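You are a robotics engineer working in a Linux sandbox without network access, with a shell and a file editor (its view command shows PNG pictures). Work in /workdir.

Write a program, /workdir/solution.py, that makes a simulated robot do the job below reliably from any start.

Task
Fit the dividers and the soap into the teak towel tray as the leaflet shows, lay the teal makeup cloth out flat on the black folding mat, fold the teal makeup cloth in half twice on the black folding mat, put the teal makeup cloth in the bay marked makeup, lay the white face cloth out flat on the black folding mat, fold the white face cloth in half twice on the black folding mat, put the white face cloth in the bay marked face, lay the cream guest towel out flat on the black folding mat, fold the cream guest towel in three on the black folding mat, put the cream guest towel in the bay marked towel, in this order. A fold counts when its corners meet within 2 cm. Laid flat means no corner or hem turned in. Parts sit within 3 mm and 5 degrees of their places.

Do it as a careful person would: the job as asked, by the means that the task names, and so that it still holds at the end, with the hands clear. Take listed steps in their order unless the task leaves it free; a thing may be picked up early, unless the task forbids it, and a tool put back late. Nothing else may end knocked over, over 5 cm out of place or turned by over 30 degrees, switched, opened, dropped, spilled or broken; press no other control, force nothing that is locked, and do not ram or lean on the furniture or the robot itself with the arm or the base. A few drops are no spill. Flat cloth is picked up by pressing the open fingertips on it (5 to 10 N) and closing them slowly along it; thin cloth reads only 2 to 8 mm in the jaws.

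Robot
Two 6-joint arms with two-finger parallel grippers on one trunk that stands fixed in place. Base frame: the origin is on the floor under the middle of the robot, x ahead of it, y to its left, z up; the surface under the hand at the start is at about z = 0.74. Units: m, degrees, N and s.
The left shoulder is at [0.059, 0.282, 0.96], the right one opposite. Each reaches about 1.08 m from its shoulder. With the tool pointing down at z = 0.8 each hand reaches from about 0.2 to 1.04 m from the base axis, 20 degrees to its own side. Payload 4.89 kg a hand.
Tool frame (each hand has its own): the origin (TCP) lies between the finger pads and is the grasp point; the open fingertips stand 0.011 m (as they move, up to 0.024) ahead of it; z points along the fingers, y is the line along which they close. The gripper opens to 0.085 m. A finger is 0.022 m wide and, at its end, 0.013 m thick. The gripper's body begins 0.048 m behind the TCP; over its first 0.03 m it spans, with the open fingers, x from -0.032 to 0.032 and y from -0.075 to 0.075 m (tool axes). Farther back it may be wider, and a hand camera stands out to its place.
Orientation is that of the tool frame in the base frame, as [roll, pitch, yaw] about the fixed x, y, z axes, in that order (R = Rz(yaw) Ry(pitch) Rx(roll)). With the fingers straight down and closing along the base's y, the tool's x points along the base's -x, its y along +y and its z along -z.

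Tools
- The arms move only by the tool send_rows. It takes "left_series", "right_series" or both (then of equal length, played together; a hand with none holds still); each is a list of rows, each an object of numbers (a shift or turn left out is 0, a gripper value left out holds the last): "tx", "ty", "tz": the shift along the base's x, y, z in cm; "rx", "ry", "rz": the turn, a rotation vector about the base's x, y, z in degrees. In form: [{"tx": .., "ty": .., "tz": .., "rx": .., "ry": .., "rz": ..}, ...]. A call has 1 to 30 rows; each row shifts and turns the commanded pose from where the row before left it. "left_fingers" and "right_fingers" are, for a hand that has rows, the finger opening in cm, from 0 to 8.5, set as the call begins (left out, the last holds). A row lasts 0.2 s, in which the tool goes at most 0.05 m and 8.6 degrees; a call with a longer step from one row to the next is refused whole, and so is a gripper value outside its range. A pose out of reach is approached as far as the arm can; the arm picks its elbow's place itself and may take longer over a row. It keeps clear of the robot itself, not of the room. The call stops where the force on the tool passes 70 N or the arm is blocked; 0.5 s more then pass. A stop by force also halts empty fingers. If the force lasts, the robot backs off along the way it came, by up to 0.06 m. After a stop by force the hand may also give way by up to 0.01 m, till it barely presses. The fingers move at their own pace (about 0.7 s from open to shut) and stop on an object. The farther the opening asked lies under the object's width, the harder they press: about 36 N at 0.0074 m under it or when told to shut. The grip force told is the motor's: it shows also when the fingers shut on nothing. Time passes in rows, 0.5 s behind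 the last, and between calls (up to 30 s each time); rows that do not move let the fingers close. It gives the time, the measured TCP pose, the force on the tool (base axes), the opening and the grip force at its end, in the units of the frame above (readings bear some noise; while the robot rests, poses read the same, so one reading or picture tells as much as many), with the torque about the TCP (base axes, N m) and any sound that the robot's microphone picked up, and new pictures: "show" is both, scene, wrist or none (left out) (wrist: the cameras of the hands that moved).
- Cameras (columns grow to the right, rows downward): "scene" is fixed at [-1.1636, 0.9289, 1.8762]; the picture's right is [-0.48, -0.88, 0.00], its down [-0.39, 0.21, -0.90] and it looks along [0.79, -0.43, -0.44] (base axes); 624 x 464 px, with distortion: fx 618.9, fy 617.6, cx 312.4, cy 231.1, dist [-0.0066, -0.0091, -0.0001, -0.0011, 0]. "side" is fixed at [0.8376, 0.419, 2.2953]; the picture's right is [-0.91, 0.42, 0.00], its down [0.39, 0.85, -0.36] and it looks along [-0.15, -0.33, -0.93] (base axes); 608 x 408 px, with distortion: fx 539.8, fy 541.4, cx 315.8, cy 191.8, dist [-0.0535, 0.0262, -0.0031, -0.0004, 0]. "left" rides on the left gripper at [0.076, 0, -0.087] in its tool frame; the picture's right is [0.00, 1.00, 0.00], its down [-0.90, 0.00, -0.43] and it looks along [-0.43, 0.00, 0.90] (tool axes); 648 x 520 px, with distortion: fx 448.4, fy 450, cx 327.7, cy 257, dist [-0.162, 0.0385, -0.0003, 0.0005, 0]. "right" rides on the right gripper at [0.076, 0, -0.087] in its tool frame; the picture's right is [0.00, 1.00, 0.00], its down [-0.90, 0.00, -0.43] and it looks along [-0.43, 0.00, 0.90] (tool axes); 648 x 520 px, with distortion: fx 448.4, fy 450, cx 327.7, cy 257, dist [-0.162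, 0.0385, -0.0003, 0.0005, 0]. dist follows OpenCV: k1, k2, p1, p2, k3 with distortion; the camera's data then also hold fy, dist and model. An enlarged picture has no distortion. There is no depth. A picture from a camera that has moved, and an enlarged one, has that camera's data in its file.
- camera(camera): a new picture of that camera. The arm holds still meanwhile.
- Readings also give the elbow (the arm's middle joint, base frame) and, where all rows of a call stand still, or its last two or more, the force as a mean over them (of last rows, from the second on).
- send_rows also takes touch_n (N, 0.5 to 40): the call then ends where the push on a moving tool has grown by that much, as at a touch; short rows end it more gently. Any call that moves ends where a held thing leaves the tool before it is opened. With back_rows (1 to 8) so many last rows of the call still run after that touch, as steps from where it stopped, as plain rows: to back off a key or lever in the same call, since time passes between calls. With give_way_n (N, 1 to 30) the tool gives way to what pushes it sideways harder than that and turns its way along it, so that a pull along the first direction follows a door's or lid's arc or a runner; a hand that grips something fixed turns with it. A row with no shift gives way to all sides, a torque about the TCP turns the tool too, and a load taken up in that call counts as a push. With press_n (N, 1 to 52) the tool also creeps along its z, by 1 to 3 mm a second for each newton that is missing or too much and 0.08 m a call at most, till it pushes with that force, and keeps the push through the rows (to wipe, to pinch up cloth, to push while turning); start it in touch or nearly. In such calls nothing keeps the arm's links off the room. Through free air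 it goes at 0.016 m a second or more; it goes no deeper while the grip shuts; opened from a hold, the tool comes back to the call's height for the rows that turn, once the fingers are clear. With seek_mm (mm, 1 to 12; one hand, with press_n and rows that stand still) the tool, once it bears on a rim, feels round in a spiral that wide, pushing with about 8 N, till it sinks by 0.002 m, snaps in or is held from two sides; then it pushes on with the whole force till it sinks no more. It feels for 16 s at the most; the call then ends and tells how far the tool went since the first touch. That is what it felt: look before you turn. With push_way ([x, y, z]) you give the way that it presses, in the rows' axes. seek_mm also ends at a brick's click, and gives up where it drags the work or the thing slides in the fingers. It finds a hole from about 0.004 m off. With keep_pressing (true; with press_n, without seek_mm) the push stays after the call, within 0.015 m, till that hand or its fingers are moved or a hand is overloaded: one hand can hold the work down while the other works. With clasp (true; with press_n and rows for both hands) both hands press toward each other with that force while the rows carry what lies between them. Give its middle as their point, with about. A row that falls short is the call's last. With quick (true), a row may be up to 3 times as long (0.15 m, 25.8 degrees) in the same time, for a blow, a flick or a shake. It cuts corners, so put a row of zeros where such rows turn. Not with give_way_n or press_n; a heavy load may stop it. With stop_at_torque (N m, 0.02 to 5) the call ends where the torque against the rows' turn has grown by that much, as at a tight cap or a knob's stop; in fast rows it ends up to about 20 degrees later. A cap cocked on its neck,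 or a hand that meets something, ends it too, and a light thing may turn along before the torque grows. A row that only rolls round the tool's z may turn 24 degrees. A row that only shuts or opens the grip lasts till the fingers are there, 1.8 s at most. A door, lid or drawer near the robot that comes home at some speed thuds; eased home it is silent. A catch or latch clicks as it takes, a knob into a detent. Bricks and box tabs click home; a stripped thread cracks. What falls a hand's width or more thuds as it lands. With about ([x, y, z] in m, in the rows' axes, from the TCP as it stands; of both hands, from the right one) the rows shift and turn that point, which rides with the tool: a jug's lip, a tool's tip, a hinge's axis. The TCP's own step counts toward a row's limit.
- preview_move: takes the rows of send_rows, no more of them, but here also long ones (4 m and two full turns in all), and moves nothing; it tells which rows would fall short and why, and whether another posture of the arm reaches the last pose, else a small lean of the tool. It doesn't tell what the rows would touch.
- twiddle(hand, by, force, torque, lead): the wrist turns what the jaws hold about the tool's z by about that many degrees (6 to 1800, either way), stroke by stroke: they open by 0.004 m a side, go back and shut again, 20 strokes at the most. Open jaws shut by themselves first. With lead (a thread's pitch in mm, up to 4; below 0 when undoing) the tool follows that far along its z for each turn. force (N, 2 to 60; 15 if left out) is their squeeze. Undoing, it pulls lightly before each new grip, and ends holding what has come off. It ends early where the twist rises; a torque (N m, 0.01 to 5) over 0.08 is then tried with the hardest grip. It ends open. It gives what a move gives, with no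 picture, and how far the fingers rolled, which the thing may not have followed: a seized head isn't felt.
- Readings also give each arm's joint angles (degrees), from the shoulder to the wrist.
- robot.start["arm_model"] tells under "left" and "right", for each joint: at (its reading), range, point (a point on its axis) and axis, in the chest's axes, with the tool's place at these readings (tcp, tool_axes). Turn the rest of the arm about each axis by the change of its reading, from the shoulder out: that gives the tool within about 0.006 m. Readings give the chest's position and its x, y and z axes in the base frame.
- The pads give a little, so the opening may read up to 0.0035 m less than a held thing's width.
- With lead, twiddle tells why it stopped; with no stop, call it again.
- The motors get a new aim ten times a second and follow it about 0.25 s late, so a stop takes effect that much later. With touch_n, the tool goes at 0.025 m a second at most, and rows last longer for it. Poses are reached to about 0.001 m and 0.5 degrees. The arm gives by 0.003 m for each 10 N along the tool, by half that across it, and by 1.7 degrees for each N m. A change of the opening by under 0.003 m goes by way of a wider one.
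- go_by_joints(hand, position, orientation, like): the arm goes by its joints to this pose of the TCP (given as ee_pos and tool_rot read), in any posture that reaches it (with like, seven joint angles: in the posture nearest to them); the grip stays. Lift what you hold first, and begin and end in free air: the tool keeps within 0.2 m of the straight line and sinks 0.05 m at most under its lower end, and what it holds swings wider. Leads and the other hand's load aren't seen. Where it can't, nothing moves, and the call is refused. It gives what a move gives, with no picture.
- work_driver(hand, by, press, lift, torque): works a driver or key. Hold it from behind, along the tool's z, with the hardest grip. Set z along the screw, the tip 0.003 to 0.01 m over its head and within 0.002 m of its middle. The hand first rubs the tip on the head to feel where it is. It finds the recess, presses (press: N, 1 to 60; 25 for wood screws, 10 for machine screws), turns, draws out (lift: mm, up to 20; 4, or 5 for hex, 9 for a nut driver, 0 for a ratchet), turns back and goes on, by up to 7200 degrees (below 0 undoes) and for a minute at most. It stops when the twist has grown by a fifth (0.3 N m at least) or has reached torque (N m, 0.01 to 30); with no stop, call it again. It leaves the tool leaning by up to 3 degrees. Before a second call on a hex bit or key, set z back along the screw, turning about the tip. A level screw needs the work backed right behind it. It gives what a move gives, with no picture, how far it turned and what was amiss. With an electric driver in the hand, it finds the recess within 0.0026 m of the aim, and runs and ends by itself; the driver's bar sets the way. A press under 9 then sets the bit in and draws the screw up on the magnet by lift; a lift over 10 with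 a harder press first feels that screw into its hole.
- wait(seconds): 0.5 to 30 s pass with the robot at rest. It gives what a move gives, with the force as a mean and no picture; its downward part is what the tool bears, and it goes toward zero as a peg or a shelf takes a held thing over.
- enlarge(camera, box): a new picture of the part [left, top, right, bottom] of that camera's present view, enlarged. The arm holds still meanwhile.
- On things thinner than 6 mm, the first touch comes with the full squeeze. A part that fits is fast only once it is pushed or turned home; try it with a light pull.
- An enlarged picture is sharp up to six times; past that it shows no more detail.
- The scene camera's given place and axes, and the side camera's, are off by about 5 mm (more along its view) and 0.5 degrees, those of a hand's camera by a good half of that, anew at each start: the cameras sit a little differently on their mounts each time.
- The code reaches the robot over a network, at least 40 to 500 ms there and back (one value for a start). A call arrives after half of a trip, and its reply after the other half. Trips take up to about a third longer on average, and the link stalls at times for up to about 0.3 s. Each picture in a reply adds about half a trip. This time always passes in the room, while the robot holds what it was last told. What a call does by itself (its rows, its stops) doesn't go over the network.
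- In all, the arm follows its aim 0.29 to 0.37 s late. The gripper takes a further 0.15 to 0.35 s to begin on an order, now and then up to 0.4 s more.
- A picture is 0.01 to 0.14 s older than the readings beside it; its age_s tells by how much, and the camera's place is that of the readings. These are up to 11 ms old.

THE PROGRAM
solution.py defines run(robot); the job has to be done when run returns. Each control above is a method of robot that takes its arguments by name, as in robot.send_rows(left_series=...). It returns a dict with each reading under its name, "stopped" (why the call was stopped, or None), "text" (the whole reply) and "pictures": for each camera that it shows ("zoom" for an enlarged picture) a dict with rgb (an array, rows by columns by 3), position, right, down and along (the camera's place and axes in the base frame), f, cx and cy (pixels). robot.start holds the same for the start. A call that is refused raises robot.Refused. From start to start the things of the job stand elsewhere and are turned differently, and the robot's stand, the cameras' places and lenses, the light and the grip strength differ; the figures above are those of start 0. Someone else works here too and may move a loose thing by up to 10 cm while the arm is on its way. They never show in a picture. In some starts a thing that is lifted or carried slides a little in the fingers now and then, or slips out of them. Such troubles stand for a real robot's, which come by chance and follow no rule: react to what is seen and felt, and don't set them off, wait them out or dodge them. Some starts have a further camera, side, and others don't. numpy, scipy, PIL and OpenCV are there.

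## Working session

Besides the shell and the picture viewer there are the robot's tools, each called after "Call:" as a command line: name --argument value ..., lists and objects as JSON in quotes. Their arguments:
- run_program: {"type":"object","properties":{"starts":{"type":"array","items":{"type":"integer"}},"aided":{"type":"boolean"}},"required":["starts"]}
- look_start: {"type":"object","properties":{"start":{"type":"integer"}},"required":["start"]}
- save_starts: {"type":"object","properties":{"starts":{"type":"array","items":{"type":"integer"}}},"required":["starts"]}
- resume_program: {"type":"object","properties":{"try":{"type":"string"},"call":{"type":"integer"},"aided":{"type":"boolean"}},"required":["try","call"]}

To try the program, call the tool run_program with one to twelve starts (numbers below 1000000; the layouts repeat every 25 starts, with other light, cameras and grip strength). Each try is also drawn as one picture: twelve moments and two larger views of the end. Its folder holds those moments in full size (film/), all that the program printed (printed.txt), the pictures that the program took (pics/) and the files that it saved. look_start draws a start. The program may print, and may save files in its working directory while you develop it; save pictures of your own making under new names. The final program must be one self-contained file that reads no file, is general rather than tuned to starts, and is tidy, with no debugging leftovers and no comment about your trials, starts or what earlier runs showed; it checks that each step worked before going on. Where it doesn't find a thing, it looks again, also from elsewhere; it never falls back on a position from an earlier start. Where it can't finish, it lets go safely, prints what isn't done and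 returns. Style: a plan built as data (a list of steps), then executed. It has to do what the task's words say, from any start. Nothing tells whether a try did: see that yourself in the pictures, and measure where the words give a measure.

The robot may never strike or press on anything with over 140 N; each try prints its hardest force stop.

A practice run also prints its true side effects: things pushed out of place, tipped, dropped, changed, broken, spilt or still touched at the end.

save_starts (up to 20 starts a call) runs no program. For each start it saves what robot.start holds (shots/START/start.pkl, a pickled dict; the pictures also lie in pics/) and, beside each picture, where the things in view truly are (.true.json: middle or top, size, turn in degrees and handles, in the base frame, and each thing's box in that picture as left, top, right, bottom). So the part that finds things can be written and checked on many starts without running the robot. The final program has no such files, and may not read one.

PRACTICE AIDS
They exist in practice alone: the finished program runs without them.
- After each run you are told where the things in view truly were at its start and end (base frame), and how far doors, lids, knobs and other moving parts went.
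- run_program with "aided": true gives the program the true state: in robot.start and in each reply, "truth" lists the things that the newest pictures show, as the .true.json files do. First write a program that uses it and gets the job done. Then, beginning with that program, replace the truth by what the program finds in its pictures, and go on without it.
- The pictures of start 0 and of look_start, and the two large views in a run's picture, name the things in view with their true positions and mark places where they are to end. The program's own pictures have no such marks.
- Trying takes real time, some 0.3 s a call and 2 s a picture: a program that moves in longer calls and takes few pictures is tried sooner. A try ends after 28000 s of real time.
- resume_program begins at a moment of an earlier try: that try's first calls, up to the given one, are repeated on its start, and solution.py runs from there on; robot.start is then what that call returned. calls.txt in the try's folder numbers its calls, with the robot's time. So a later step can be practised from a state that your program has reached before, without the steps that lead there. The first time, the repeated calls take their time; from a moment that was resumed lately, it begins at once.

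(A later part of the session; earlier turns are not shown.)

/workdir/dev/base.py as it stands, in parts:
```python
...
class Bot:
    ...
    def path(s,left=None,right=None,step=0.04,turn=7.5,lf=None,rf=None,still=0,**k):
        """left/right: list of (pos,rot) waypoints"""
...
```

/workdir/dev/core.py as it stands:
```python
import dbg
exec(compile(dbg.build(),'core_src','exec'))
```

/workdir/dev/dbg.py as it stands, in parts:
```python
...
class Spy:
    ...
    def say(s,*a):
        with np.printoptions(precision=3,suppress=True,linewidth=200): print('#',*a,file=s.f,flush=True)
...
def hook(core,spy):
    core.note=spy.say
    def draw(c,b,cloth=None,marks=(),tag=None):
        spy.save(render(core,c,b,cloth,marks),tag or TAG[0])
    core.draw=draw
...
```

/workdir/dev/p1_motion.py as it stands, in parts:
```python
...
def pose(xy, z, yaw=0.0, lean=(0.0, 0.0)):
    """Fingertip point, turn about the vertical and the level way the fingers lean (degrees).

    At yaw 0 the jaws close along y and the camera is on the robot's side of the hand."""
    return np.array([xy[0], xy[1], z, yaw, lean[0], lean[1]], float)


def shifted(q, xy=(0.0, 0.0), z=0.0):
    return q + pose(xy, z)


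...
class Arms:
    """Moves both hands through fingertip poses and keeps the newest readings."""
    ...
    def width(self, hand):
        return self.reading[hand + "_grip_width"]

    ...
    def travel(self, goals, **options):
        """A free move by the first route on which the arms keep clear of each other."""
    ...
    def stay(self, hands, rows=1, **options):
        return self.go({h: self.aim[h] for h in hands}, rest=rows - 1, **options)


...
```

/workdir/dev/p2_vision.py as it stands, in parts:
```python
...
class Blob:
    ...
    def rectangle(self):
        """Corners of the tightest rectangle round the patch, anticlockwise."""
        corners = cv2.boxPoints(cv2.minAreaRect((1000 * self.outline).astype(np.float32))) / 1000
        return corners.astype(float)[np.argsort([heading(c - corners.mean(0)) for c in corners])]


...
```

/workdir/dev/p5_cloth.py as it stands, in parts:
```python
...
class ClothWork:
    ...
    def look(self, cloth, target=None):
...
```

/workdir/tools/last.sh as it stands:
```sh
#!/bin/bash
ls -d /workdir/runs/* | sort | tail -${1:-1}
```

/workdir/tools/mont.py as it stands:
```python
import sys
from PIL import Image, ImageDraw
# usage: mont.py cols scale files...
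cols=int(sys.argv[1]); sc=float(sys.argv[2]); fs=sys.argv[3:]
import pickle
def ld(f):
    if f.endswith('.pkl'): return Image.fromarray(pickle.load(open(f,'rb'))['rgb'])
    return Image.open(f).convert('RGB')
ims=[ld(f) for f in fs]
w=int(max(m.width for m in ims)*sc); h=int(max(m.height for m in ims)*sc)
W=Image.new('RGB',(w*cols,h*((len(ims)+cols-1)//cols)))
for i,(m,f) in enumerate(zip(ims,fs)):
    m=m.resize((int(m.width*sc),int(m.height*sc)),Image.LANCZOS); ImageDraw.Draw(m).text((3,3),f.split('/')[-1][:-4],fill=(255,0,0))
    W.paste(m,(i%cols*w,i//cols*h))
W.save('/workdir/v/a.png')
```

Call:
run_program --starts '[0,1,2,9,10,11,12,13,14,15,16,18]' --aided true

```text
start 0: the program ran to its end; ended at 189 s after 86 calls; force stops 0; side effects: none; picture: runs/008_start0/film.png
truly, at the start (base frame, m): long divider middle [0.901, -0.446, 0.767], turned -89.0 degrees; short divider middle [0.868, -0.424, 0.767], turned -89.0 degrees; green bath soap middle [0.828, -0.15, 0.755], turned 159.0 degrees; teal makeup cloth middle [0.508, 0.282, 0.755]; black folding mat top [0.595, -0.07, 0.743], turned -90.0 degrees; bay marked makeup top [0.729, -0.374, 0.746], turned -90.0 degrees; white face cloth middle [0.751, 0.317, 0.758]; bay marked face top [0.547, -0.374, 0.746], turned -90.0 degrees; cream guest towel middle [0.825, 0.059, 0.76]; bay marked towel top [0.669, -0.532, 0.746], turned -90.0 degrees; teak towel tray middle [0.638, -0.45, 0.766], turned -90.0 degrees; slotted beech block middle [0.885, -0.367, 0.75], turned -89.0 degrees; slotted beech block middle [0.887, -0.482, 0.75], turned -89.0 degrees
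truly, at the end (base frame, m): long divider middle [0.901, -0.446, 0.767], turned -89.0 degrees; short divider middle [0.868, -0.424, 0.767], turned -89.0 degrees; green bath soap middle [0.828, -0.15, 0.755], turned 159.0 degrees; teal makeup cloth middle [0.652, -0.1, 0.747]; black folding mat top [0.595, -0.07, 0.743], turned -90.0 degrees; bay marked makeup top [0.729, -0.374, 0.746], turned -90.0 degrees; white face cloth middle [0.751, 0.317, 0.758]; bay marked face top [0.547, -0.374, 0.746], turned -90.0 degrees; cream guest towel middle [0.825, 0.059, 0.76]; bay marked towel top [0.669, -0.532, 0.746], turned -90.0 degrees

start 1: the program crashed; ended at 118 s after 52 calls; force stops 0; side effects: none; picture: runs/008_start1/film.png
truly, at the start (base frame, m): long divider middle [0.947, -0.036, 0.767], turned -84.0 degrees; short divider middle [0.912, -0.017, 0.767], turned -84.0 degrees; green bath soap middle [0.877, 0.241, 0.755], turned 9.0 degrees; teal makeup cloth middle [0.594, 0.628, 0.759]; black folding mat top [0.645, 0.28, 0.743], turned -90.0 degrees; white face cloth middle [0.841, 0.695, 0.757]; cream guest towel middle [0.88, 0.415, 0.762]; bay marked towel top [0.719, -0.182, 0.746], turned -90.0 degrees
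truly, at the end (base frame, m): long divider middle [0.947, -0.036, 0.767], turned -84.0 degrees; short divider middle [0.912, -0.017, 0.767], turned -84.0 degrees; green bath soap middle [0.877, 0.241, 0.755], turned 9.0 degrees; teal makeup cloth middle [0.594, 0.628, 0.759]; black folding mat top [0.645, 0.28, 0.743], turned -90.0 degrees; bay marked makeup top [0.779, -0.024, 0.746], turned -90.0 degrees; white face cloth middle [0.681, 0.265, 0.75]; bay marked face top [0.597, -0.024, 0.746], turned -90.0 degrees; cream guest towel middle [0.88, 0.415, 0.762]; bay marked towel top [0.719, -0.182, 0.746], turned -90.0 degrees; slotted beech block middle [0.924, 0.042, 0.75], turned -84.0 degrees
Traceback (most recent call last):
  File "solution.py", line 19, in run
    w.spread(cloth,hems[0],V); tag=f"V{V['n']}"
    ~~~~~~~~^^^^^^^^^^^^^^^^^
  File "core_src", line 564, in spread
  File "core_src", line 499, in pinch
  File "core_src", line 226, in travel
  File "core_src", line 211, in go
core.Trouble: an arm fell short of its aim

During handling of the above exception, another exception occurred:

Traceback (most recent call last):
  File "solution.py", line 22, in run
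    spy.say('TROUBLE',t); w.recover(); tag='fail'
                          ~~~~~~~~~^^
  File "core_src", line 593, in recover
  File "core_src", line 211, in go
core.Trouble: an arm fell short of its aim

start 2: the program crashed; ended at 121 s after 50 calls; force stops 0; side effects: none; picture: runs/008_start2/film.png
truly, at the start (base frame, m): long divider middle [0.968, -0.569, 0.767], turned -79.0 degrees; short divider middle [0.932, -0.554, 0.767], turned -79.0 degrees; green bath soap middle [0.867, -0.261, 0.755], turned -63.0 degrees; teal makeup cloth middle [0.553, 0.125, 0.761]; black folding mat top [0.645, -0.22, 0.743], turned -90.0 degrees; bay marked makeup top [0.779, -0.524, 0.746], turned -90.0 degrees; white face cloth middle [0.806, 0.23, 0.758]; bay marked face top [0.597, -0.524, 0.746], turned -90.0 degrees; cream guest towel middle [0.932, -0.119, 0.759]; bay marked towel top [0.719, -0.682, 0.746], turned -90.0 degrees; teak towel tray middle [0.688, -0.6, 0.766], turned -90.0 degrees; slotted beech block middle [0.938, -0.494, 0.75], turned -79.0 degrees
truly, at the end (base frame, m): long divider middle [0.968, -0.569, 0.767], turned -79.0 degrees; short divider middle [0.932, -0.554, 0.767], turned -79.0 degrees; green bath soap middle [0.867, -0.261, 0.755], turned -63.0 degrees; teal makeup cloth middle [0.553, 0.125, 0.761]; black folding mat top [0.645, -0.22, 0.743], turned -90.0 degrees; bay marked makeup top [0.779, -0.524, 0.746], turned -90.0 degrees; white face cloth middle [0.806, 0.23, 0.758]; bay marked face top [0.597, -0.524, 0.746], turned -90.0 degrees; cream guest towel middle [0.691, -0.175, 0.751]; bay marked towel top [0.719, -0.682, 0.746], turned -90.0 degrees; slotted beech block middle [0.938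, -0.494, 0.75], turned -79.0 degrees; teak towel tray middle [0.688, -0.6, 0.766], turned -90.0 degrees
Traceback (most recent call last):
  File "solution.py", line 19, in run
    w.spread(cloth,hems[0],V); tag=f"V{V['n']}"
    ~~~~~~~~^^^^^^^^^^^^^^^^^
  File "core_src", line 564, in spread
  File "core_src", line 499, in pinch
  File "core_src", line 226, in travel
  File "core_src", line 211, in go
core.Trouble: an arm fell short of its aim

During handling of the above exception, another exception occurred:

Traceback (most recent call last):
  File "solution.py", line 22, in run
    spy.say('TROUBLE',t); w.recover(); tag='fail'
                          ~~~~~~~~~^^
  File "core_src", line 593, in recover
  File "core_src", line 211, in go
core.Trouble: an arm fell short of its aim

start 9: the program ran to its end; ended at 176 s after 85 calls; force stops 0; side effects: none; picture: runs/008_start9/film.png
truly, at the start (base frame, m): long divider middle [0.945, -0.203, 0.767], turned -88.0 degrees; short divider middle [0.911, -0.181, 0.767], turned -88.0 degrees; green bath soap middle [0.923, 0.038, 0.755], turned 105.0 degrees; teal makeup cloth middle [0.593, 0.381, 0.763]; black folding mat top [0.645, 0.08, 0.743], turned -90.0 degrees; bay marked makeup top [0.779, -0.224, 0.746], turned -90.0 degrees; white face cloth middle [0.789, 0.493, 0.757]; bay marked face top [0.597, -0.224, 0.746], turned -90.0 degrees; cream guest towel middle [0.902, 0.222, 0.757]; bay marked towel top [0.719, -0.382, 0.746], turned -90.0 degrees; teak towel tray middle [0.688, -0.3, 0.766], turned -90.0 degrees; slotted beech block middle [0.931, -0.238, 0.75], turned -88.0 degrees; slotted beech block middle [0.927, -0.123, 0.75], turned -88.0 degrees
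truly, at the end (base frame, m): long divider middle [0.945, -0.203, 0.767], turned -88.0 degrees; short divider middle [0.911, -0.181, 0.767], turned -88.0 degrees; green bath soap middle [0.923, 0.038, 0.755], turned 105.0 degrees; teal makeup cloth middle [0.666, 0.12, 0.748]; black folding mat top [0.645, 0.08, 0.743], turned -90.0 degrees; bay marked makeup top [0.779, -0.224, 0.746], turned -90.0 degrees; white face cloth middle [0.789, 0.493, 0.757]; bay marked face top [0.597, -0.224, 0.746], turned -90.0 degrees; cream guest towel middle [0.902, 0.222, 0.757]; bay marked towel top [0.719, -0.382, 0.746], turned -90.0 degrees; teak towel tray middle [0.688, -0.3, 0.766], turned -90.0 degrees

start 10: the program ran to its end; ended at 187 s after 80 calls; force stops 0; side effects: none; picture: runs/008_start10/film.png
truly, at the start (base frame, m): long divider middle [0.966, -0.299, 0.767], turned -92.0 degrees; short divider middle [0.933, -0.275, 0.767], turned -92.0 degrees; green bath soap middle [0.89, -0.102, 0.755], turned -3.0 degrees; teal makeup cloth middle [0.594, 0.327, 0.765]; black folding mat top [0.645, -0.02, 0.743], turned -90.0 degrees; bay marked makeup top [0.779, -0.324, 0.746], turned -90.0 degrees; white face cloth middle [0.815, 0.369, 0.755]; bay marked face top [0.597, -0.324, 0.746], turned -90.0 degrees; cream guest towel middle [0.945, 0.051, 0.763]; bay marked towel top [0.719, -0.482, 0.746], turned -90.0 degrees; teak towel tray middle [0.688, -0.4, 0.766], turned -90.0 degrees
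truly, at the end (base frame, m): long divider middle [0.966, -0.299, 0.767], turned -92.0 degrees; short divider middle [0.933, -0.275, 0.767], turned -92.0 degrees; green bath soap middle [0.89, -0.102, 0.755], turned -3.0 degrees; teal makeup cloth middle [0.594, 0.327, 0.765]; black folding mat top [0.645, -0.02, 0.743], turned -90.0 degrees; bay marked makeup top [0.779, -0.324, 0.746], turned -90.0 degrees; white face cloth middle [0.678, 0.06, 0.752]; bay marked face top [0.597, -0.324, 0.746], turned -90.0 degrees; cream guest towel middle [0.945, 0.051, 0.763]; bay marked towel top [0.719, -0.482, 0.746], turned -90.0 degrees; teak towel tray middle [0.688, -0.4, 0.766], turned -90.0 degrees

start 11: the program crashed; ended at 17 s after 9 calls; force stops 1, the hardest at 70 N; side effects: none; picture: runs/008_start11/film.png
truly, at the start (base frame, m): long divider middle [0.793, -0.446, 0.767], turned -96.0 degrees; short divider middle [0.762, -0.42, 0.767], turned -96.0 degrees; green bath soap middle [0.728, -0.086, 0.755], turned 26.0 degrees; teal makeup cloth middle [0.46, 0.265, 0.76]; black folding mat top [0.495, -0.07, 0.743], turned -90.0 degrees; bay marked makeup top [0.629, -0.374, 0.746], turned -90.0 degrees; white face cloth middle [0.692, 0.322, 0.757]; bay marked face top [0.447, -0.374, 0.746], turned -90.0 degrees; cream guest towel middle [0.764, 0.028, 0.759]; bay marked towel top [0.569, -0.532, 0.746], turned -90.0 degrees; teak towel tray middle [0.538, -0.45, 0.766], turned -90.0 degrees; slotted beech block middle [0.786, -0.365, 0.75], turned -96.0 degrees; slotted beech block middle [0.774, -0.479, 0.75], turned -96.0 degrees; leaflet middle [0.959, -0.536, 0.873], turned -87.0 degrees
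truly, at the end (base frame, m): long divider middle [0.793, -0.446, 0.767], turned -96.0 degrees; short divider middle [0.762, -0.42, 0.767], turned -96.0 degrees; green bath soap middle [0.729, -0.086, 0.755], turned 26.0 degrees; teal makeup cloth middle [0.46, 0.265, 0.76]; black folding mat top [0.495, -0.07, 0.743], turned -90.0 degrees; bay marked makeup top [0.629, -0.374, 0.746], turned -90.0 degrees; white face cloth middle [0.692, 0.322, 0.757]; bay marked face top [0.447, -0.374, 0.746], turned -90.0 degrees; cream guest towel middle [0.764, 0.028, 0.759]; bay marked towel top [0.569, -0.532, 0.746], turned -90.0 degrees
Traceback (most recent call last):
  File "solution.py", line 24, in run
    blob=w.look(cloth)
  File "core_src", line 492, in look
AttributeError: 'NoneType' object has no attribute 'whole'

start 12: the program crashed; ended at 117 s after 49 calls; force stops 0; side effects: none; picture: runs/008_start12/film.png
truly, at the start (base frame, m): long divider middle [1.001, -0.313, 0.763], turned -91.0 degrees; short divider middle [0.921, -0.339, 0.767], turned -95.0 degrees; green bath soap middle [0.882, -0.078, 0.755], turned 15.0 degrees; teal makeup cloth middle [0.625, 0.329, 0.757]; black folding mat top [0.645, -0.02, 0.743], turned -90.0 degrees; bay marked makeup top [0.779, -0.324, 0.746], turned -90.0 degrees; white face cloth middle [0.837, 0.393, 0.758]; bay marked face top [0.597, -0.324, 0.746], turned -90.0 degrees; cream guest towel middle [0.925, 0.11, 0.758]; bay marked towel top [0.719, -0.482, 0.746], turned -90.0 degrees; teak towel tray middle [0.688, -0.4, 0.766], turned -90.0 degrees; slotted beech block middle [0.934, -0.398, 0.75], turned -95.0 degrees; slotted beech block middle [0.944, -0.283, 0.75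], turned -95.0 degrees
truly, at the end (base frame, m): long divider middle [1.001, -0.313, 0.763], turned -91.0 degrees; short divider middle [0.921, -0.339, 0.767], turned -95.0 degrees; green bath soap middle [0.882, -0.078, 0.755], turned 15.0 degrees; teal makeup cloth middle [0.645, -0.055, 0.75]; black folding mat top [0.645, -0.02, 0.743], turned -90.0 degrees; bay marked makeup top [0.779, -0.324, 0.746], turned -90.0 degrees; white face cloth middle [0.837, 0.393, 0.758]; bay marked face top [0.597, -0.324, 0.746], turned -90.0 degrees; cream guest towel middle [0.925, 0.11, 0.758]; bay marked towel top [0.719, -0.482, 0.746], turned -90.0 degrees; teak towel tray middle [0.688, -0.4, 0.766], turned -90.0 degrees; slotted beech block middle [0.934, -0.398, 0.75], turned -95.0 degrees
Traceback (most recent call last):
  File "solution.py", line 19, in run
    w.spread(cloth,hems[0],V); tag=f"V{V['n']}"
    ~~~~~~~~^^^^^^^^^^^^^^^^^
  File "core_src", line 564, in spread
  File "core_src", line 499, in pinch
  File "core_src", line 226, in travel
  File "core_src", line 211, in go
core.Trouble: an arm fell short of its aim

During handling of the above exception, another exception occurred:

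Traceback (most recent call last):
  File "solution.py", line 22, in run
    spy.say('TROUBLE',t); w.recover(); tag='fail'
                          ~~~~~~~~~^^
  File "core_src", line 593, in recover
  File "core_src", line 211, in go
core.Trouble: an arm fell short of its aim

start 13: the program ran to its end; ended at 192 s after 76 calls; force stops 0; side effects: none; picture: runs/008_start13/film.png
truly, at the start (base frame, m): long divider middle [0.964, -0.395, 0.767], turned -88.0 degrees; short divider middle [0.931, -0.373, 0.767], turned -88.0 degrees; green bath soap middle [0.923, -0.07, 0.755], turned -51.0 degrees; teal makeup cloth middle [0.547, 0.285, 0.758]; black folding mat top [0.645, -0.02, 0.743], turned -90.0 degrees; bay marked makeup top [0.779, -0.324, 0.746], turned -90.0 degrees; white face cloth middle [0.8, 0.38, 0.759]; bay marked face top [0.597, -0.324, 0.746], turned -90.0 degrees; cream guest towel middle [0.875, 0.06, 0.761]; bay marked towel top [0.719, -0.482, 0.746], turned -90.0 degrees
truly, at the end (base frame, m): long divider middle [0.964, -0.395, 0.767], turned -88.0 degrees; short divider middle [0.931, -0.373, 0.767], turned -88.0 degrees; green bath soap middle [0.923, -0.07, 0.755], turned -51.0 degrees; teal makeup cloth middle [0.547, 0.285, 0.758]; black folding mat top [0.645, -0.02, 0.743], turned -90.0 degrees; bay marked makeup top [0.779, -0.324, 0.746], turned -90.0 degrees; white face cloth middle [0.704, -0.033, 0.751]; bay marked face top [0.597, -0.324, 0.746], turned -90.0 degrees; cream guest towel middle [0.875, 0.06, 0.761]; bay marked towel top [0.719, -0.482, 0.746], turned -90.0 degrees; teak towel tray middle [0.688, -0.4, 0.766], turned -90.0 degrees

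start 14: the program crashed; ended at 87 s after 34 calls; force stops 0; side effects: none; picture: runs/008_start14/film.png
truly, at the start (base frame, m): long divider middle [0.989, -0.509, 0.767], turned -89.0 degrees; short divider middle [0.955, -0.488, 0.767], turned -89.0 degrees; green bath soap middle [0.936, -0.248, 0.755], turned -87.0 degrees; teal makeup cloth middle [0.655, 0.215, 0.758]; black folding mat top [0.695, -0.17, 0.743], turned -90.0 degrees; bay marked makeup top [0.829, -0.474, 0.746], turned -90.0 degrees; white face cloth middle [0.864, 0.162, 0.758]; bay marked face top [0.647, -0.474, 0.746], turned -90.0 degrees; cream guest towel middle [0.955, -0.108, 0.759]; bay marked towel top [0.769, -0.632, 0.746], turned -90.0 degrees
truly, at the end (base frame, m): long divider middle [0.989, -0.509, 0.767], turned -89.0 degrees; short divider middle [0.955, -0.488, 0.767], turned -89.0 degrees; green bath soap middle [0.936, -0.248, 0.755], turned -87.0 degrees; teal makeup cloth middle [0.655, 0.215, 0.758]; black folding mat top [0.695, -0.17, 0.743], turned -90.0 degrees; bay marked makeup top [0.829, -0.474, 0.746], turned -90.0 degrees; white face cloth middle [0.864, 0.162, 0.758]; bay marked face top [0.647, -0.474, 0.746], turned -90.0 degrees; cream guest towel middle [0.675, -0.158, 0.744]; bay marked towel top [0.769, -0.632, 0.746], turned -90.0 degrees; teak towel tray middle [0.738, -0.55, 0.766], turned -90.0 degrees; leaflet middle [1.137, -0.569, 0.873], turned -92.0 degrees
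Traceback (most recent call last):
  File "solution.py", line 19, in run
    w.spread(cloth,hems[0],V); tag=f"V{V['n']}"
    ~~~~~~~~^^^^^^^^^^^^^^^^^
  File "core_src", line 564, in spread
  File "core_src", line 508, in pinch
core.Trouble: the pinch is empty

During handling of the above exception, another exception occurred:

Traceback (most recent call last):
  File "solution.py", line 22, in run
    spy.say('TROUBLE',t); w.recover(); tag='fail'
                          ~~~~~~~~~^^
  File "core_src", line 593, in recover
  File "core_src", line 211, in go
core.Trouble: an arm fell short of its aim

start 15: the program crashed; ended at 150 s after 63 calls; force stops 0; side effects: none; picture: runs/008_start15/film.png
truly, at the start (base frame, m): long divider middle [0.993, -0.556, 0.763], turned -91.0 degrees; short divider middle [0.912, -0.418, 0.767], turned -91.0 degrees; green bath soap middle [0.903, -0.241, 0.755], turned 96.0 degrees; teal makeup cloth middle [0.599, 0.184, 0.765]; black folding mat top [0.645, -0.12, 0.743], turned -90.0 degrees; bay marked makeup top [0.779, -0.424, 0.746], turned -90.0 degrees; white face cloth middle [0.795, 0.26, 0.76]; bay marked face top [0.597, -0.424, 0.746], turned -90.0 degrees; cream guest towel middle [0.924, -0.009, 0.758]; bay marked towel top [0.719, -0.582, 0.746], turned -90.0 degrees; teak towel tray middle [0.688, -0.5, 0.766], turned -90.0 degrees
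truly, at the end (base frame, m): long divider middle [0.993, -0.556, 0.763], turned -91.0 degrees; short divider middle [0.912, -0.418, 0.767], turned -91.0 degrees; green bath soap middle [0.903, -0.241, 0.755], turned 96.0 degrees; teal makeup cloth middle [0.672, -0.092, 0.748]; black folding mat top [0.645, -0.12, 0.743], turned -90.0 degrees; bay marked makeup top [0.779, -0.424, 0.746], turned -90.0 degrees; white face cloth middle [0.795, 0.26, 0.76]; bay marked face top [0.597, -0.424, 0.746], turned -90.0 degrees; cream guest towel middle [0.924, -0.009, 0.758]; bay marked towel top [0.719, -0.582, 0.746], turned -90.0 degrees; teak towel tray middle [0.688, -0.5, 0.766], turned -90.0 degrees; slotted beech block middle [0.931, -0.361, 0.75], turned -91.0 degrees
Traceback (most recent call last):
  File "solution.py", line 19, in run
    w.spread(cloth,hems[0],V); tag=f"V{V['n']}"
    ~~~~~~~~^^^^^^^^^^^^^^^^^
  File "core_src", line 564, in spread
  File "core_src", line 499, in pinch
  File "core_src", line 226, in travel
  File "core_src", line 211, in go
core.Trouble: an arm fell short of its aim

During handling of the above exception, another exception occurred:

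Traceback (most recent call last):
  File "solution.py", line 22, in run
    spy.say('TROUBLE',t); w.recover(); tag='fail'
                          ~~~~~~~~~^^
  File "core_src", line 593, in recover
  File "core_src", line 211, in go
core.Trouble: an arm fell short of its aim

start 16: the program ran to its end; ended at 195 s after 90 calls; force stops 0; side effects: none; picture: runs/008_start16/film.png
truly, at the start (base frame, m): long divider middle [0.947, -0.424, 0.767], turned -97.0 degrees; short divider middle [0.917, -0.398, 0.767], turned -97.0 degrees; green bath soap middle [0.869, -0.163, 0.755], turned -25.0 degrees; teal makeup cloth middle [0.555, 0.234, 0.755]; black folding mat top [0.645, -0.12, 0.743], turned -90.0 degrees; bay marked makeup top [0.779, -0.424, 0.746], turned -90.0 degrees; white face cloth middle [0.812, 0.314, 0.758]; bay marked face top [0.597, -0.424, 0.746], turned -90.0 degrees; cream guest towel middle [0.919, 0.001, 0.759]; bay marked towel top [0.719, -0.582, 0.746], turned -90.0 degrees; teak towel tray middle [0.688, -0.5, 0.766], turned -90.0 degrees
truly, at the end (base frame, m): long divider middle [0.947, -0.424, 0.767], turned -97.0 degrees; short divider middle [0.917, -0.398, 0.767], turned -97.0 degrees; green bath soap middle [0.869, -0.163, 0.755], turned -25.0 degrees; teal makeup cloth middle [0.555, 0.234, 0.755]; black folding mat top [0.645, -0.12, 0.743], turned -90.0 degrees; bay marked makeup top [0.779, -0.424, 0.746], turned -90.0 degrees; white face cloth middle [0.681, -0.1, 0.753]; bay marked face top [0.597, -0.424, 0.746], turned -90.0 degrees; cream guest towel middle [0.919, 0.001, 0.759]; bay marked towel top [0.719, -0.582, 0.746], turned -90.0 degrees

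start 18: the program crashed; ended at 119 s after 56 calls; force stops 0; side effects: none; picture: runs/008_start18/film.png
truly, at the start (base frame, m): long divider middle [0.899, -0.33, 0.767], turned -90.0 degrees; short divider middle [0.866, -0.308, 0.767], turned -90.0 degrees; green bath soap middle [0.86, -0.012, 0.755], turned 43.0 degrees; teal makeup cloth middle [0.563, 0.379, 0.761]; black folding mat top [0.595, 0.03, 0.743], turned -90.0 degrees; bay marked makeup top [0.729, -0.274, 0.746], turned -90.0 degrees; white face cloth middle [0.792, 0.466, 0.756]; bay marked face top [0.547, -0.274, 0.746], turned -90.0 degrees; cream guest towel middle [0.9, 0.167, 0.763]; bay marked towel top [0.669, -0.432, 0.746], turned -90.0 degrees; teak towel tray middle [0.638, -0.35, 0.766], turned -90.0 degrees
truly, at the end (base frame, m): long divider middle [0.899, -0.33, 0.767], turned -90.0 degrees; short divider middle [0.866, -0.308, 0.767], turned -90.0 degrees; green bath soap middle [0.86, -0.012, 0.755], turned 43.0 degrees; teal makeup cloth middle [0.562, 0.118, 0.758]; black folding mat top [0.595, 0.03, 0.743], turned -90.0 degrees; bay marked makeup top [0.729, -0.274, 0.746], turned -90.0 degrees; white face cloth middle [0.792, 0.466, 0.756]; bay marked face top [0.547, -0.274, 0.746], turned -90.0 degrees; cream guest towel middle [0.9, 0.167, 0.763]; bay marked towel top [0.669, -0.432, 0.746], turned -90.0 degrees; teak towel tray middle [0.638, -0.35, 0.766], turned -90.0 degrees
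Traceback (most recent call last):
  File "solution.py", line 19, in run
    w.spread(cloth,hems[0],V); tag=f"V{V['n']}"
    ~~~~~~~~^^^^^^^^^^^^^^^^^
  File "core_src", line 571, in spread
  File "core_src", line 211, in go
core.Trouble: an arm fell short of its aim

During handling of the above exception, another exception occurred:

Traceback (most recent call last):
  File "solution.py", line 22, in run
    spy.say('TROUBLE',t); w.recover(); tag='fail'
                          ~~~~~~~~~^^
  File "core_src", line 593, in recover
  File "core_src", line 211, in go
core.Trouble: an arm fell short of its aim
```

```bash
cd /workdir; for d in runs/008*; do echo $d $(grep -o '^[0-9]* t=[0-9.]* ([0-9]*)' $d/log.txt | tr -d '()' | awk '{s+=$3; t=$2} END{print t,s}') $(stat -c %y $d/pics/000_left.png $d/log.txt | cut -c12-19); grep '^# [pT]\|^# s' $d/log.txt| sed "s/.*'n': \([-0-9]*\).*/| V\1/; s/# pinched//" | tr '\n' ' ' | cut -c1-400; echo; done; python3 tools/grid.py 008 0.33 'd*.jpg' 8
```

```text
runs/008_start0 t=189.1 406 00:00:00 11:42:34
 [0.0028] | V-1  [0.0026, 0.0004] # TROUBLE the pinch is empty | V-1  [0.0029, 0.0028] | V0  [0.0, 0.0] # TROUBLE the pinch is empty | V1  [0.0, 0.0] # TROUBLE the pinch is empty | V2  [0.0, 0.0027] # TROUBLE the pinch is empty | V3  [0.0, 0.0007] # TROUBLE the pinch is empty | V4  [0.0001, 0.0024] # TROUBLE the pinch is empty 

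runs/008_start1 t=117.9 319 00:00:00 11:41:03
 [0.0017] # TROUBLE stopped in row 4 (left hand): the held thing left the tool; the commanded pose is now the measured one  [0.0033] | V-1  [0.0089, 0.0027] | V-1  [0.0018, 0.0036] | V-1 # TROUBLE an arm fell short of its aim 

runs/008_start10 t=186.3 452 00:00:00 11:41:50
 [0.0019] | V-1  [0.0028, 0.0001] # TROUBLE the pinch is empty | V-1  [0.0024, 0.0026] # TROUBLE an arm fell short of its aim | V-1  [0.0024, 0.0035] # TROUBLE an arm fell short of its aim | V-1  [0.0017, 0.0027] # TROUBLE stopped in row 3 (left hand): the held thing left the tool; the commanded pose is now the measured one | V-1  [0.0025, 0.0016] # TROUBLE an arm fell short of its aim  [0.0039] 

runs/008_start11 t=16.4 22 00:00:00 11:37:32
# TROUBLE stopped in row 2 (left hand): the force on the tool passed its limit at 70 N (the readings are from after the stop); the commanded pose is now the measured one 

runs/008_start12 t=117.0 274 00:00:00 11:41:48
 [0.0047] | V-1  [0.0045, 0.0049] # TROUBLE stopped in row 4 (left hand): the held thing left the tool; the commanded pose is now the measured one | V-1  [0.003, 0.0049] | V4  [0.0032, 0.0] # TROUBLE the pinch is empty | V5 # TROUBLE an arm fell short of its aim 

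runs/008_start13 t=190.9 387 00:00:00 11:42:11
 [0.0019] | V-1  [0.0025, 0.0025] | V-1  [0.0122, 0.0] # TROUBLE the pinch is empty | V-1  [0.005, 0.0002] # TROUBLE the pinch is empty | V-1  [0.0021, 0.0001] # TROUBLE the pinch is empty | V-1  [0.0018, 0.0001] # TROUBLE the pinch is empty | V-1  [0.0025, 0.0] # TROUBLE the pinch is empty 

runs/008_start14 t=86.8 294 00:00:00 11:39:00
 [0.0044] | V-1  [0.0087, 0.0013] | V2  [0.0015, 0.0] # TROUBLE the pinch is empty 

runs/008_start15 t=150.3 374 00:00:00 11:41:56
 [0.0017] # TROUBLE stopped in row 15 (left hand): the held thing left the tool; the commanded pose is now the measured one  [0.0032]  [0.005] | V-1  [0.0025, 0.0016] | V-1  [0.0065, 0.0022] | V5 # TROUBLE an arm fell short of its aim 

runs/008_start16 t=195.0 393 00:00:00 11:44:00
 [0.0016] # TROUBLE stopped in row 13 (left hand): the held thing left the tool; the commanded pose is now the measured one  [0.0088] | V-1  [0.0052, 0.0] # TROUBLE the pinch is empty | V-1  [0.004, 0.0071] # TROUBLE an arm fell short of its aim | V-1  [0.0043, 0.0021] | V-1  [0.0028, 0.0024] # TROUBLE stopped in row 3 (left hand): the held thing left the tool; the commanded pose is now the measur

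runs/008_start18 t=119.1 307 00:00:00 11:42:23
 [0.0033] | V-1  [0.0041, 0.004]  [0.0036] | V-1  [0.0048, 0.0] # TROUBLE the pinch is empty | V-1  [0.0032, 0.0012] # TROUBLE an arm fell short of its aim 

runs/008_start2 t=120.5 369 00:00:00 11:40:19
 [0.0029]  [0.0032] | V-1  [0.0043, 0.0002] # TROUBLE the pinch is empty | V-1  [0.002, 0.0044] | V-1 # TROUBLE an arm fell short of its aim 

runs/008_start9 t=175.3 416 00:00:00 11:41:15
 [0.0039] | V-1  [0.0021, 0.0] # TROUBLE the pinch is empty | V-1  [0.003, 0.0018] | V3  [0.0002, 0.0007] # TROUBLE the pinch is empty | V4  [0.0, 0.0025] # TROUBLE the pinch is empty | V5  [0.0002, 0.0017] # TROUBLE the pinch is empty | V6  [0.0001, 0.0] # TROUBLE the pinch is empty | V7  [0.0, 0.0056] # TROUBLE the pinch is empty 

(1896, 2370)
```

View /workdir/v/a.png

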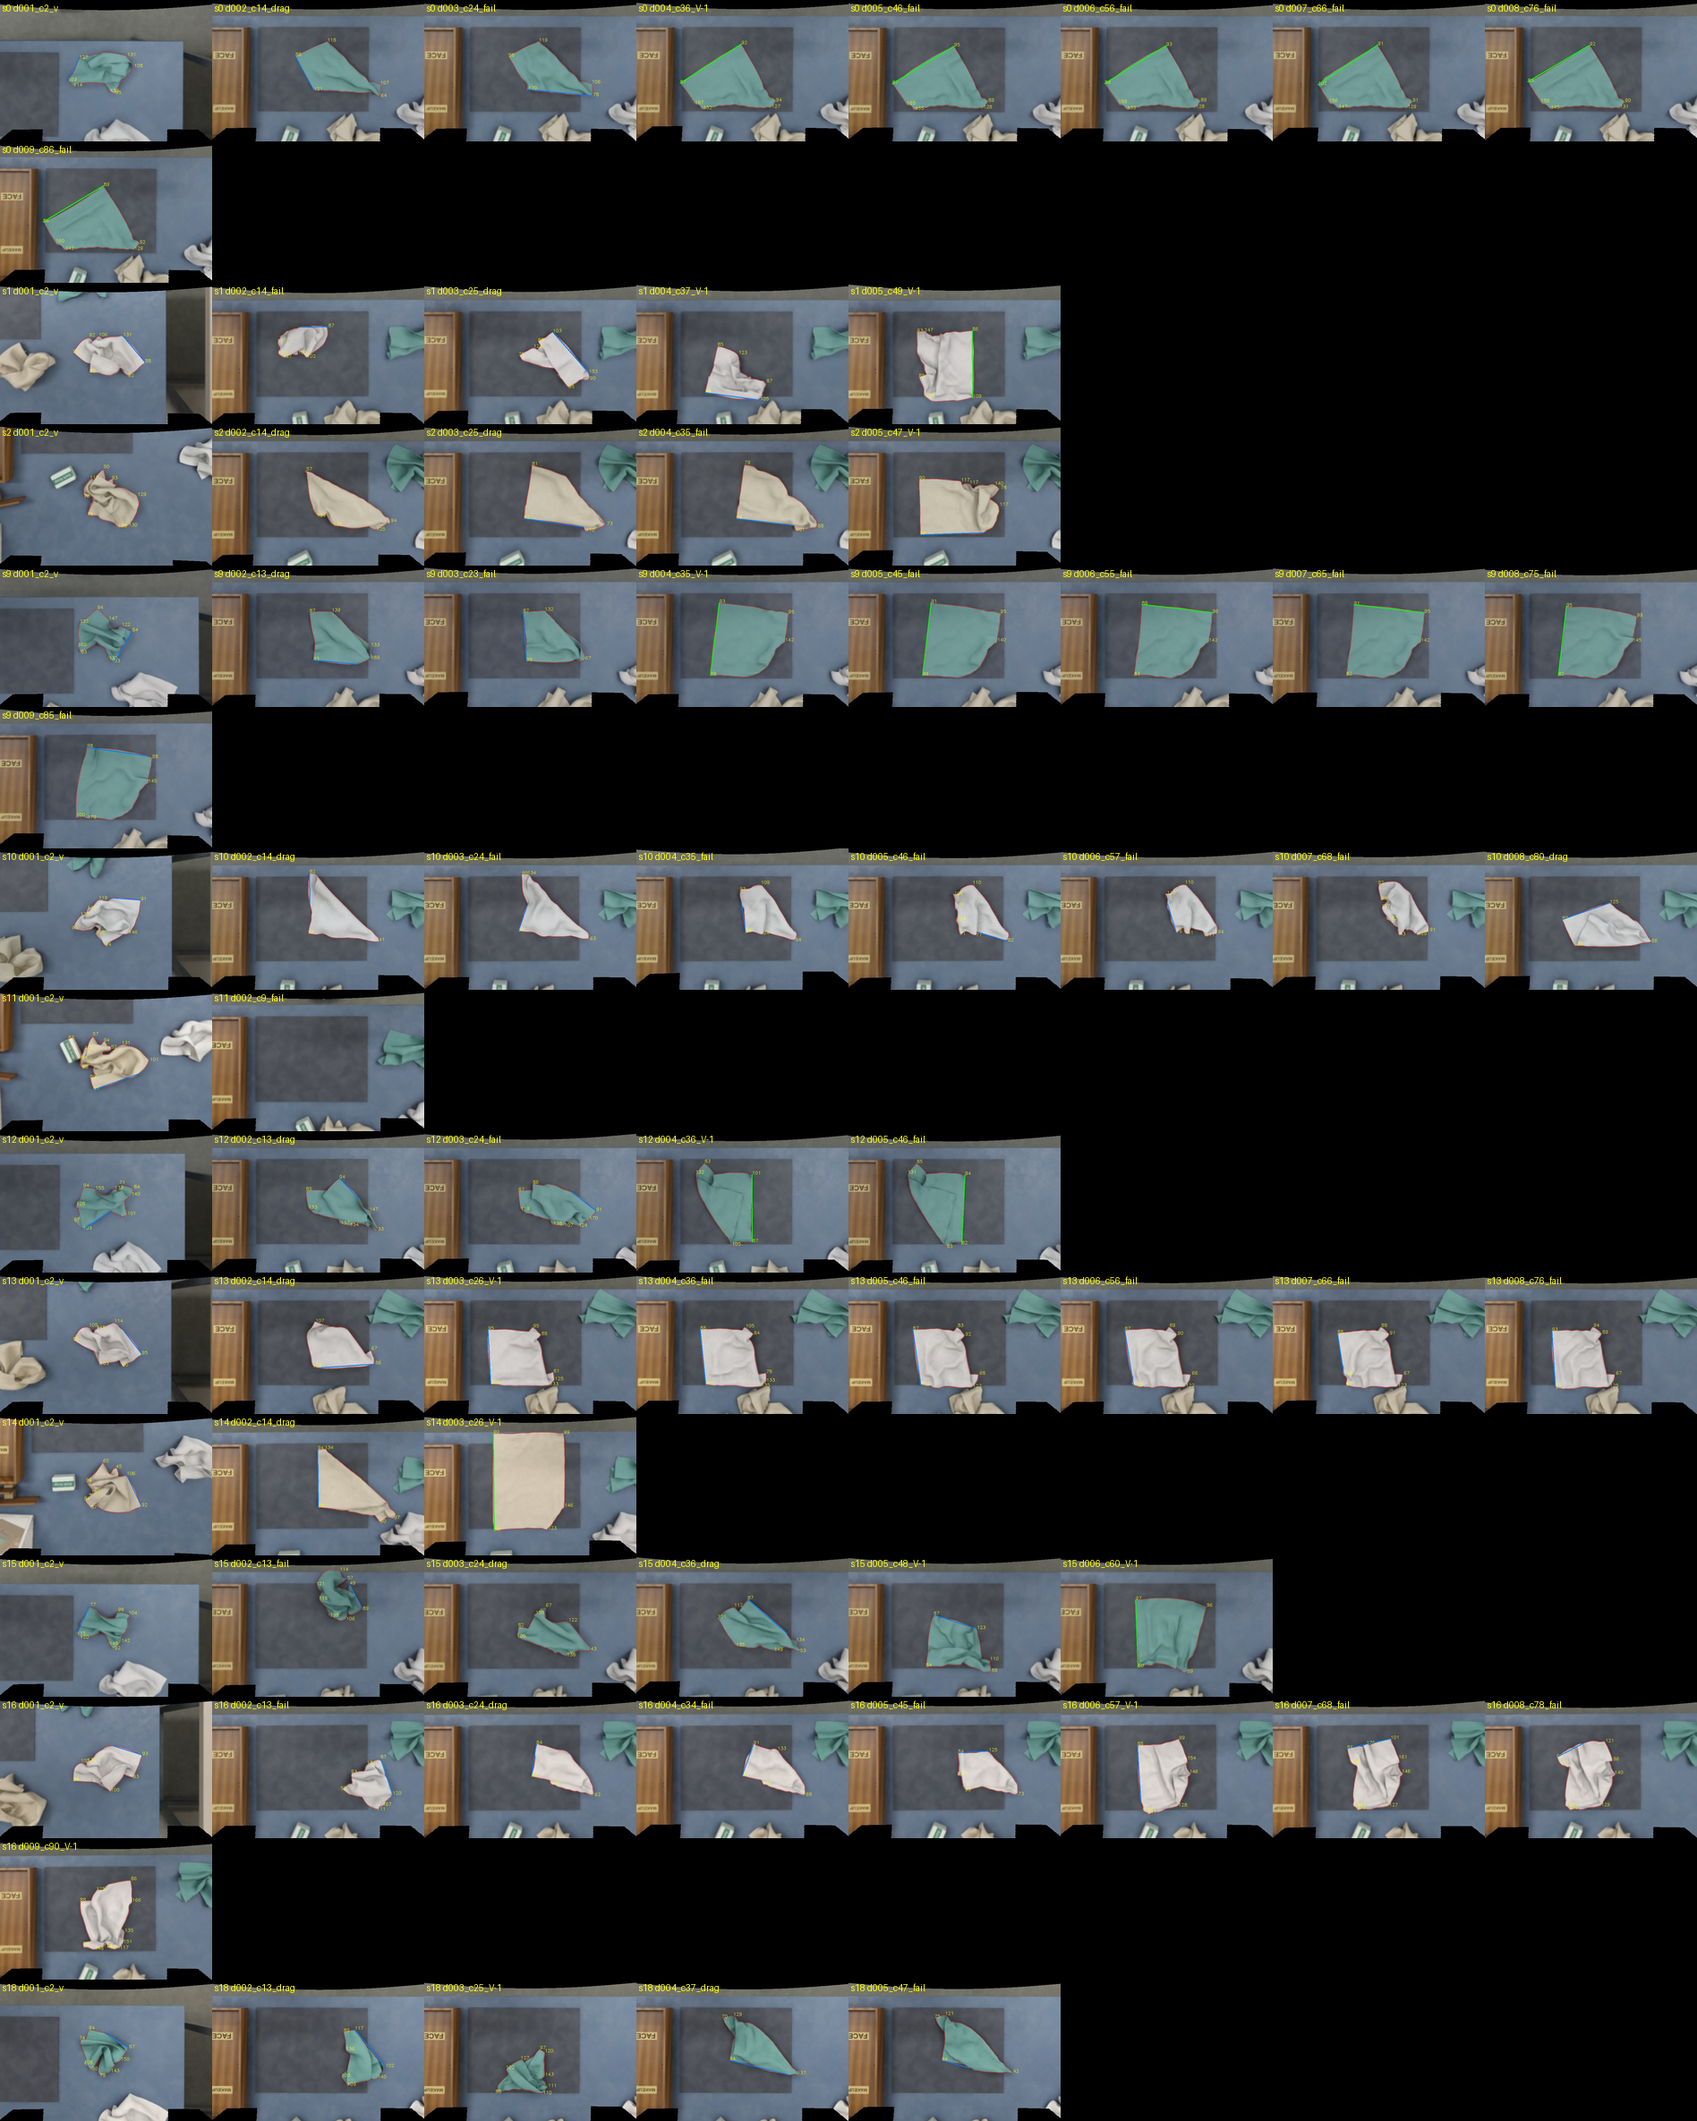

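```bash
cd /workdir
for s in 1 10 14 18; do grep -B1 -m1 'TROUBLE an arm' runs/008_start$s/log.txt | head -1| cut -c1-400; tail -1 runs/008_start$s/log.txt | cut -c1-300; grep '^# spread' runs/008_start$s/log.txt | tail -1 | cut -c1-60; done; for d in runs/006*; do awk 'NR==3||NR==4||NR==13||NR==14' $d/log.txt | grep -o 't=[0-9.]*\|F\[.*' | tr '\n' ' '; echo; done
cat > solution.py <<'E'
import sys,os; sys.path.insert(0,'/workdir/dev')
import core,dbg,numpy as np
from core import *
def run(robot):
    spy=dbg.Spy(robot); dbg.hook(core,spy)
    a=Arms(spy); w=ClothWork(a,np.array([0.645,-0.07]))
    blob=w.look(WHITE); r=blob.rectangle(); x0=r[:,0].min(); ym=blob.middle[1]
    h='right'
    def trial(x,y,op,press,mode):
        q=pose((x,y),MAT,90)
        a.go({h:[shifted(q,z=0.04),shifted(q,z=0.01)]},fingers={h:op})
        a.go({h:shifted(q,z=-0.006)},speed=0.025,touch_n=3)
        t=spy.t
        if mode=='fast': a.stay([h],2,press_n=press); a.stay([h],1,press_n=press,fingers={h:0})
        if mode=='rows': a.stay([h],4,press_n=press,fingers={h:0})
        if mode=='pre': a.stay([h],2,press_n=press); a.stay([h],4,press_n=press,fingers={h:0})
        if mode=='step':
            a.stay([h],2,press_n=press)
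            for o in np.arange(op-0.007,0.004,-0.007): a.stay([h],1,press_n=press,fingers={h:o})
            a.stay([h],1,press_n=press,fingers={h:0})
        spy.say('RES',round(x-x0,3),op,press,mode,a.width(h),a.reading[h+'_grasp_force'],round(spy.t-t,1))
        a.go({h:shifted(a.aim[h],z=0.015)},show='wrist')
        a.go({h:shifted(a.aim[h],z=-0.015)})
        a.stay([h],2,press_n=3,fingers={h:op+0.005})
        a.go({h:shifted(a.aim[h],z=0.03)})
    a.travel({h:pose((x0+0.1,ym),0.85,90)})
    k=0
    for d in (0.12,0.022):
        for op,press,mode in [(.03,7,'fast'),(.03,7,'rows'),(.03,7,'pre'),(.03,7,'step'),(.02,7,'pre'),(.03,4,'pre')]:
            try: trial(x0+d,ym-0.09+0.036*(k%6),op,press,mode)
            except Trouble as t: spy.say('TROUBLE',t); a.go({h:shifted(a.aim[h],z=0.04)},fingers={h:0.03})
            k+=1
    w.look(WHITE)
E
```

```text
50 t=114.4 (4) 23 {'left_fingers': 3.0, 'right_fingers': 3.0} L [0.7711,0.3432,0.8519] [-180,0,9] F[0.7,0.7,-0.7] w0.0294 g0.1 R [0.5773,0.341,0.8333] [180,8,-180] F[-0.1,0.0,-0.1] w0.0298 g0.0 
52 t=117.9 (1) 2  L [0.7718,0.3556,0.8877] [-179,0,10] F[-0.5,-0.8,-0.4] w0.0503 g0.0 R [0.5759,0.3109,0.9205] [180,8,180] F[1.0,0.0,-1.1] w0.0499 g0.0 
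# spread [0.794 0.361] [0.566 0.36 ] 0.22818892865697896 Tru
31 t=69.4 (16) 19  L [0.6251,0.0636,0.9114] [180,6,160] F[-18.5,2.4,-2.6] w0.0024 g44.2 R [0.7044,0.0354,0.9105] [179,8,-20] F[18.5,-2.0,2.8] w0.0026 g6.4 
80 camera {'camera': 'left'}
# spread [0.591 0.002] [0.69  0.032] 0.10371884211138074 Fal
34 t=86.8 (2) 4  L [0.5323,-0.2267,0.9204] [180,0,-180] F[0.0,-0.4,0.3] w0.0507 g0.1 R [0.8341,-0.2712,0.8835] [180,0,-4] F[0.4,0.4,0.1] w0.0503 g0.0 
# spread [ 0.52  -0.276] [ 0.851 -0.273] 0.3316814362274429 
54 t=116.5 (13) 14  L [0.5599,0.1199,0.9514] [180,6,75] F[5.2,29.4,-0.1] w0.0032 g29.8 R [0.5378,0.0358,0.9498] [180,6,-105] F[-6.3,-29.8,-1.9] w0.0012 g29.6 
56 t=119.1 (1) 1  L [0.5582,0.1429,0.9512] [-180,2,75] F[0.0,-0.7,-0.5] w0.05 g0.1 R [0.5378,0.0125,0.9491] [-180,2,-105] F[-0.7,0.7,1.1] w0.0504 g0.0 
# spread [0.629 0.006] [0.654 0.1  ] 0.09717281374849875 Fal
t=5.9 F[0.2, 0.1, 0.5] w0.0395 g0.0 t=7.8 F[0.2, 0.1, 1.3] w0.04 g0.2 t=38.5 F[-0.5, 0.1, 1.1] w0.0406 g0.9 t=40.7 F[-1.8, -1.2, 5.5] w0.0024 g28.1 
t=7.2 F[-0.5, 0.6, 0.1] w0.04 g0.1 t=9.1 F[0.1, 0.5, 2.6] w0.04 g0.4 t=39.1 F[0.0, -0.7, 1.4] w0.04 g0.2 t=42.3 F[-1.3, 1.2, 7.9] w0.0 g31.3 
t=4.5 F[-0.2, 0.0, 1.1] w0.0401 g0.1 t=6.3 F[-0.1, 0.2, 0.1] w0.0401 g0.1 t=24.5 F[-0.7, -1.0, 0.4] w0.0404 g0.0 t=26.8 F[0.2, -0.7, 6.4] w0.0024 g27.7 
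t=5.4 F[-0.8, 0.4, 0.5] w0.0404 g0.1 t=7.4 F[0.4, 0.2, 1.7] w0.0404 g0.1 t=35.3 F[-1.3, -0.6, 1.2] w0.0401 g0.3 t=37.5 F[-2.1, -0.6, 6.7] w0.0027 g27.3 
t=6.2 F[-0.5, -0.1, -1.5] w0.0394 g0.0 t=8.3 F[-0.8, 0.2, 2.5] w0.0399 g0.3 t=40.4 F[-0.7, -0.3, 1.8] w0.04 g0.4 t=46.8 F[0.2, 1.8, 6.9] w0.0 g2.2 
t=5.9 F[0.2, -0.4, -0.6] w0.0396 g0.0 t=7.9 F[-0.5, 0.8, 1.6] w0.0399 g0.1 t=27.4 F[-0.1, -0.1, 1.9] w0.0401 g0.4 t=30.8 F[-1.8, -1.3, 7.5] w0.0057 g17.2 
```

Call:
resume_program --try "007_start4" --call 33

```text
start 4: the program ran to its end; ended at 265 s after 101 calls; force stops 0; side effects: none; picture: runs/009_start4/film.png
truly, at the start (base frame, m): long divider middle [0.959, -0.332, 0.767], turned -95.0 degrees; short divider middle [0.928, -0.307, 0.767], turned -95.0 degrees; green bath soap middle [0.916, -0.094, 0.755], turned -21.0 degrees; teal makeup cloth middle [0.65, 0.279, 0.76]; black folding mat top [0.645, -0.07, 0.743], turned -90.0 degrees; bay marked makeup top [0.779, -0.374, 0.746], turned -90.0 degrees; white face cloth middle [0.827, 0.335, 0.757]; bay marked face top [0.597, -0.374, 0.746], turned -90.0 degrees; cream guest towel middle [0.924, 0.012, 0.763]; bay marked towel top [0.719, -0.532, 0.746], turned -90.0 degrees
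truly, at the end (base frame, m): long divider middle [0.959, -0.332, 0.767], turned -95.0 degrees; short divider middle [0.928, -0.307, 0.767], turned -95.0 degrees; green bath soap middle [0.916, -0.094, 0.755], turned -21.0 degrees; teal makeup cloth middle [0.651, 0.279, 0.76]; black folding mat top [0.645, -0.07, 0.743], turned -90.0 degrees; bay marked makeup top [0.779, -0.374, 0.746], turned -90.0 degrees; white face cloth middle [0.649, -0.065, 0.746]; bay marked face top [0.597, -0.374, 0.746], turned -90.0 degrees; cream guest towel middle [0.924, 0.012, 0.763]; bay marked towel top [0.719, -0.532, 0.746], turned -90.0 degrees
```

```bash
cd /workdir; d=$(tools/last.sh); echo $d; grep '^#' $d/log.txt | cut -c1-150;  python3 /workdir/tools/mont.py 5 0.5 $(ls $d/pics/*right.png | grep -v /000)
```

```text
/workdir/runs/009_start4
# RES 0.12 0.03 7 fast 0.0 31.9 4.0
# TROUBLE stopped in row 1 (right hand): the held thing left the tool; the commanded pose is now the measured one
# RES 0.12 0.03 7 rows 0.0024 4.2 6.6
# RES 0.12 0.03 7 pre 0.0022 38.9 4.3
# RES 0.12 0.03 7 step 0.0019 31.6 9.0
# RES 0.12 0.02 7 pre 0.0024 8.5 8.0
# RES 0.12 0.03 4 pre 0.0028 6.1 7.9
# RES 0.022 0.03 7 fast 0.0 31.4 3.1
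# RES 0.022 0.03 7 rows 0.0 31.3 2.2
# RES 0.022 0.03 7 pre 0.0022 38.7 3.8
# RES 0.022 0.03 7 step 0.0074 31.4 8.3
# RES 0.022 0.02 7 pre 0.0016 1.7 8.0
# TROUBLE stopped in row 1 (right hand): the held thing left the tool; the commanded pose is now the measured one
# RES 0.022 0.03 4 pre 0.0027 5.1 7.9
```

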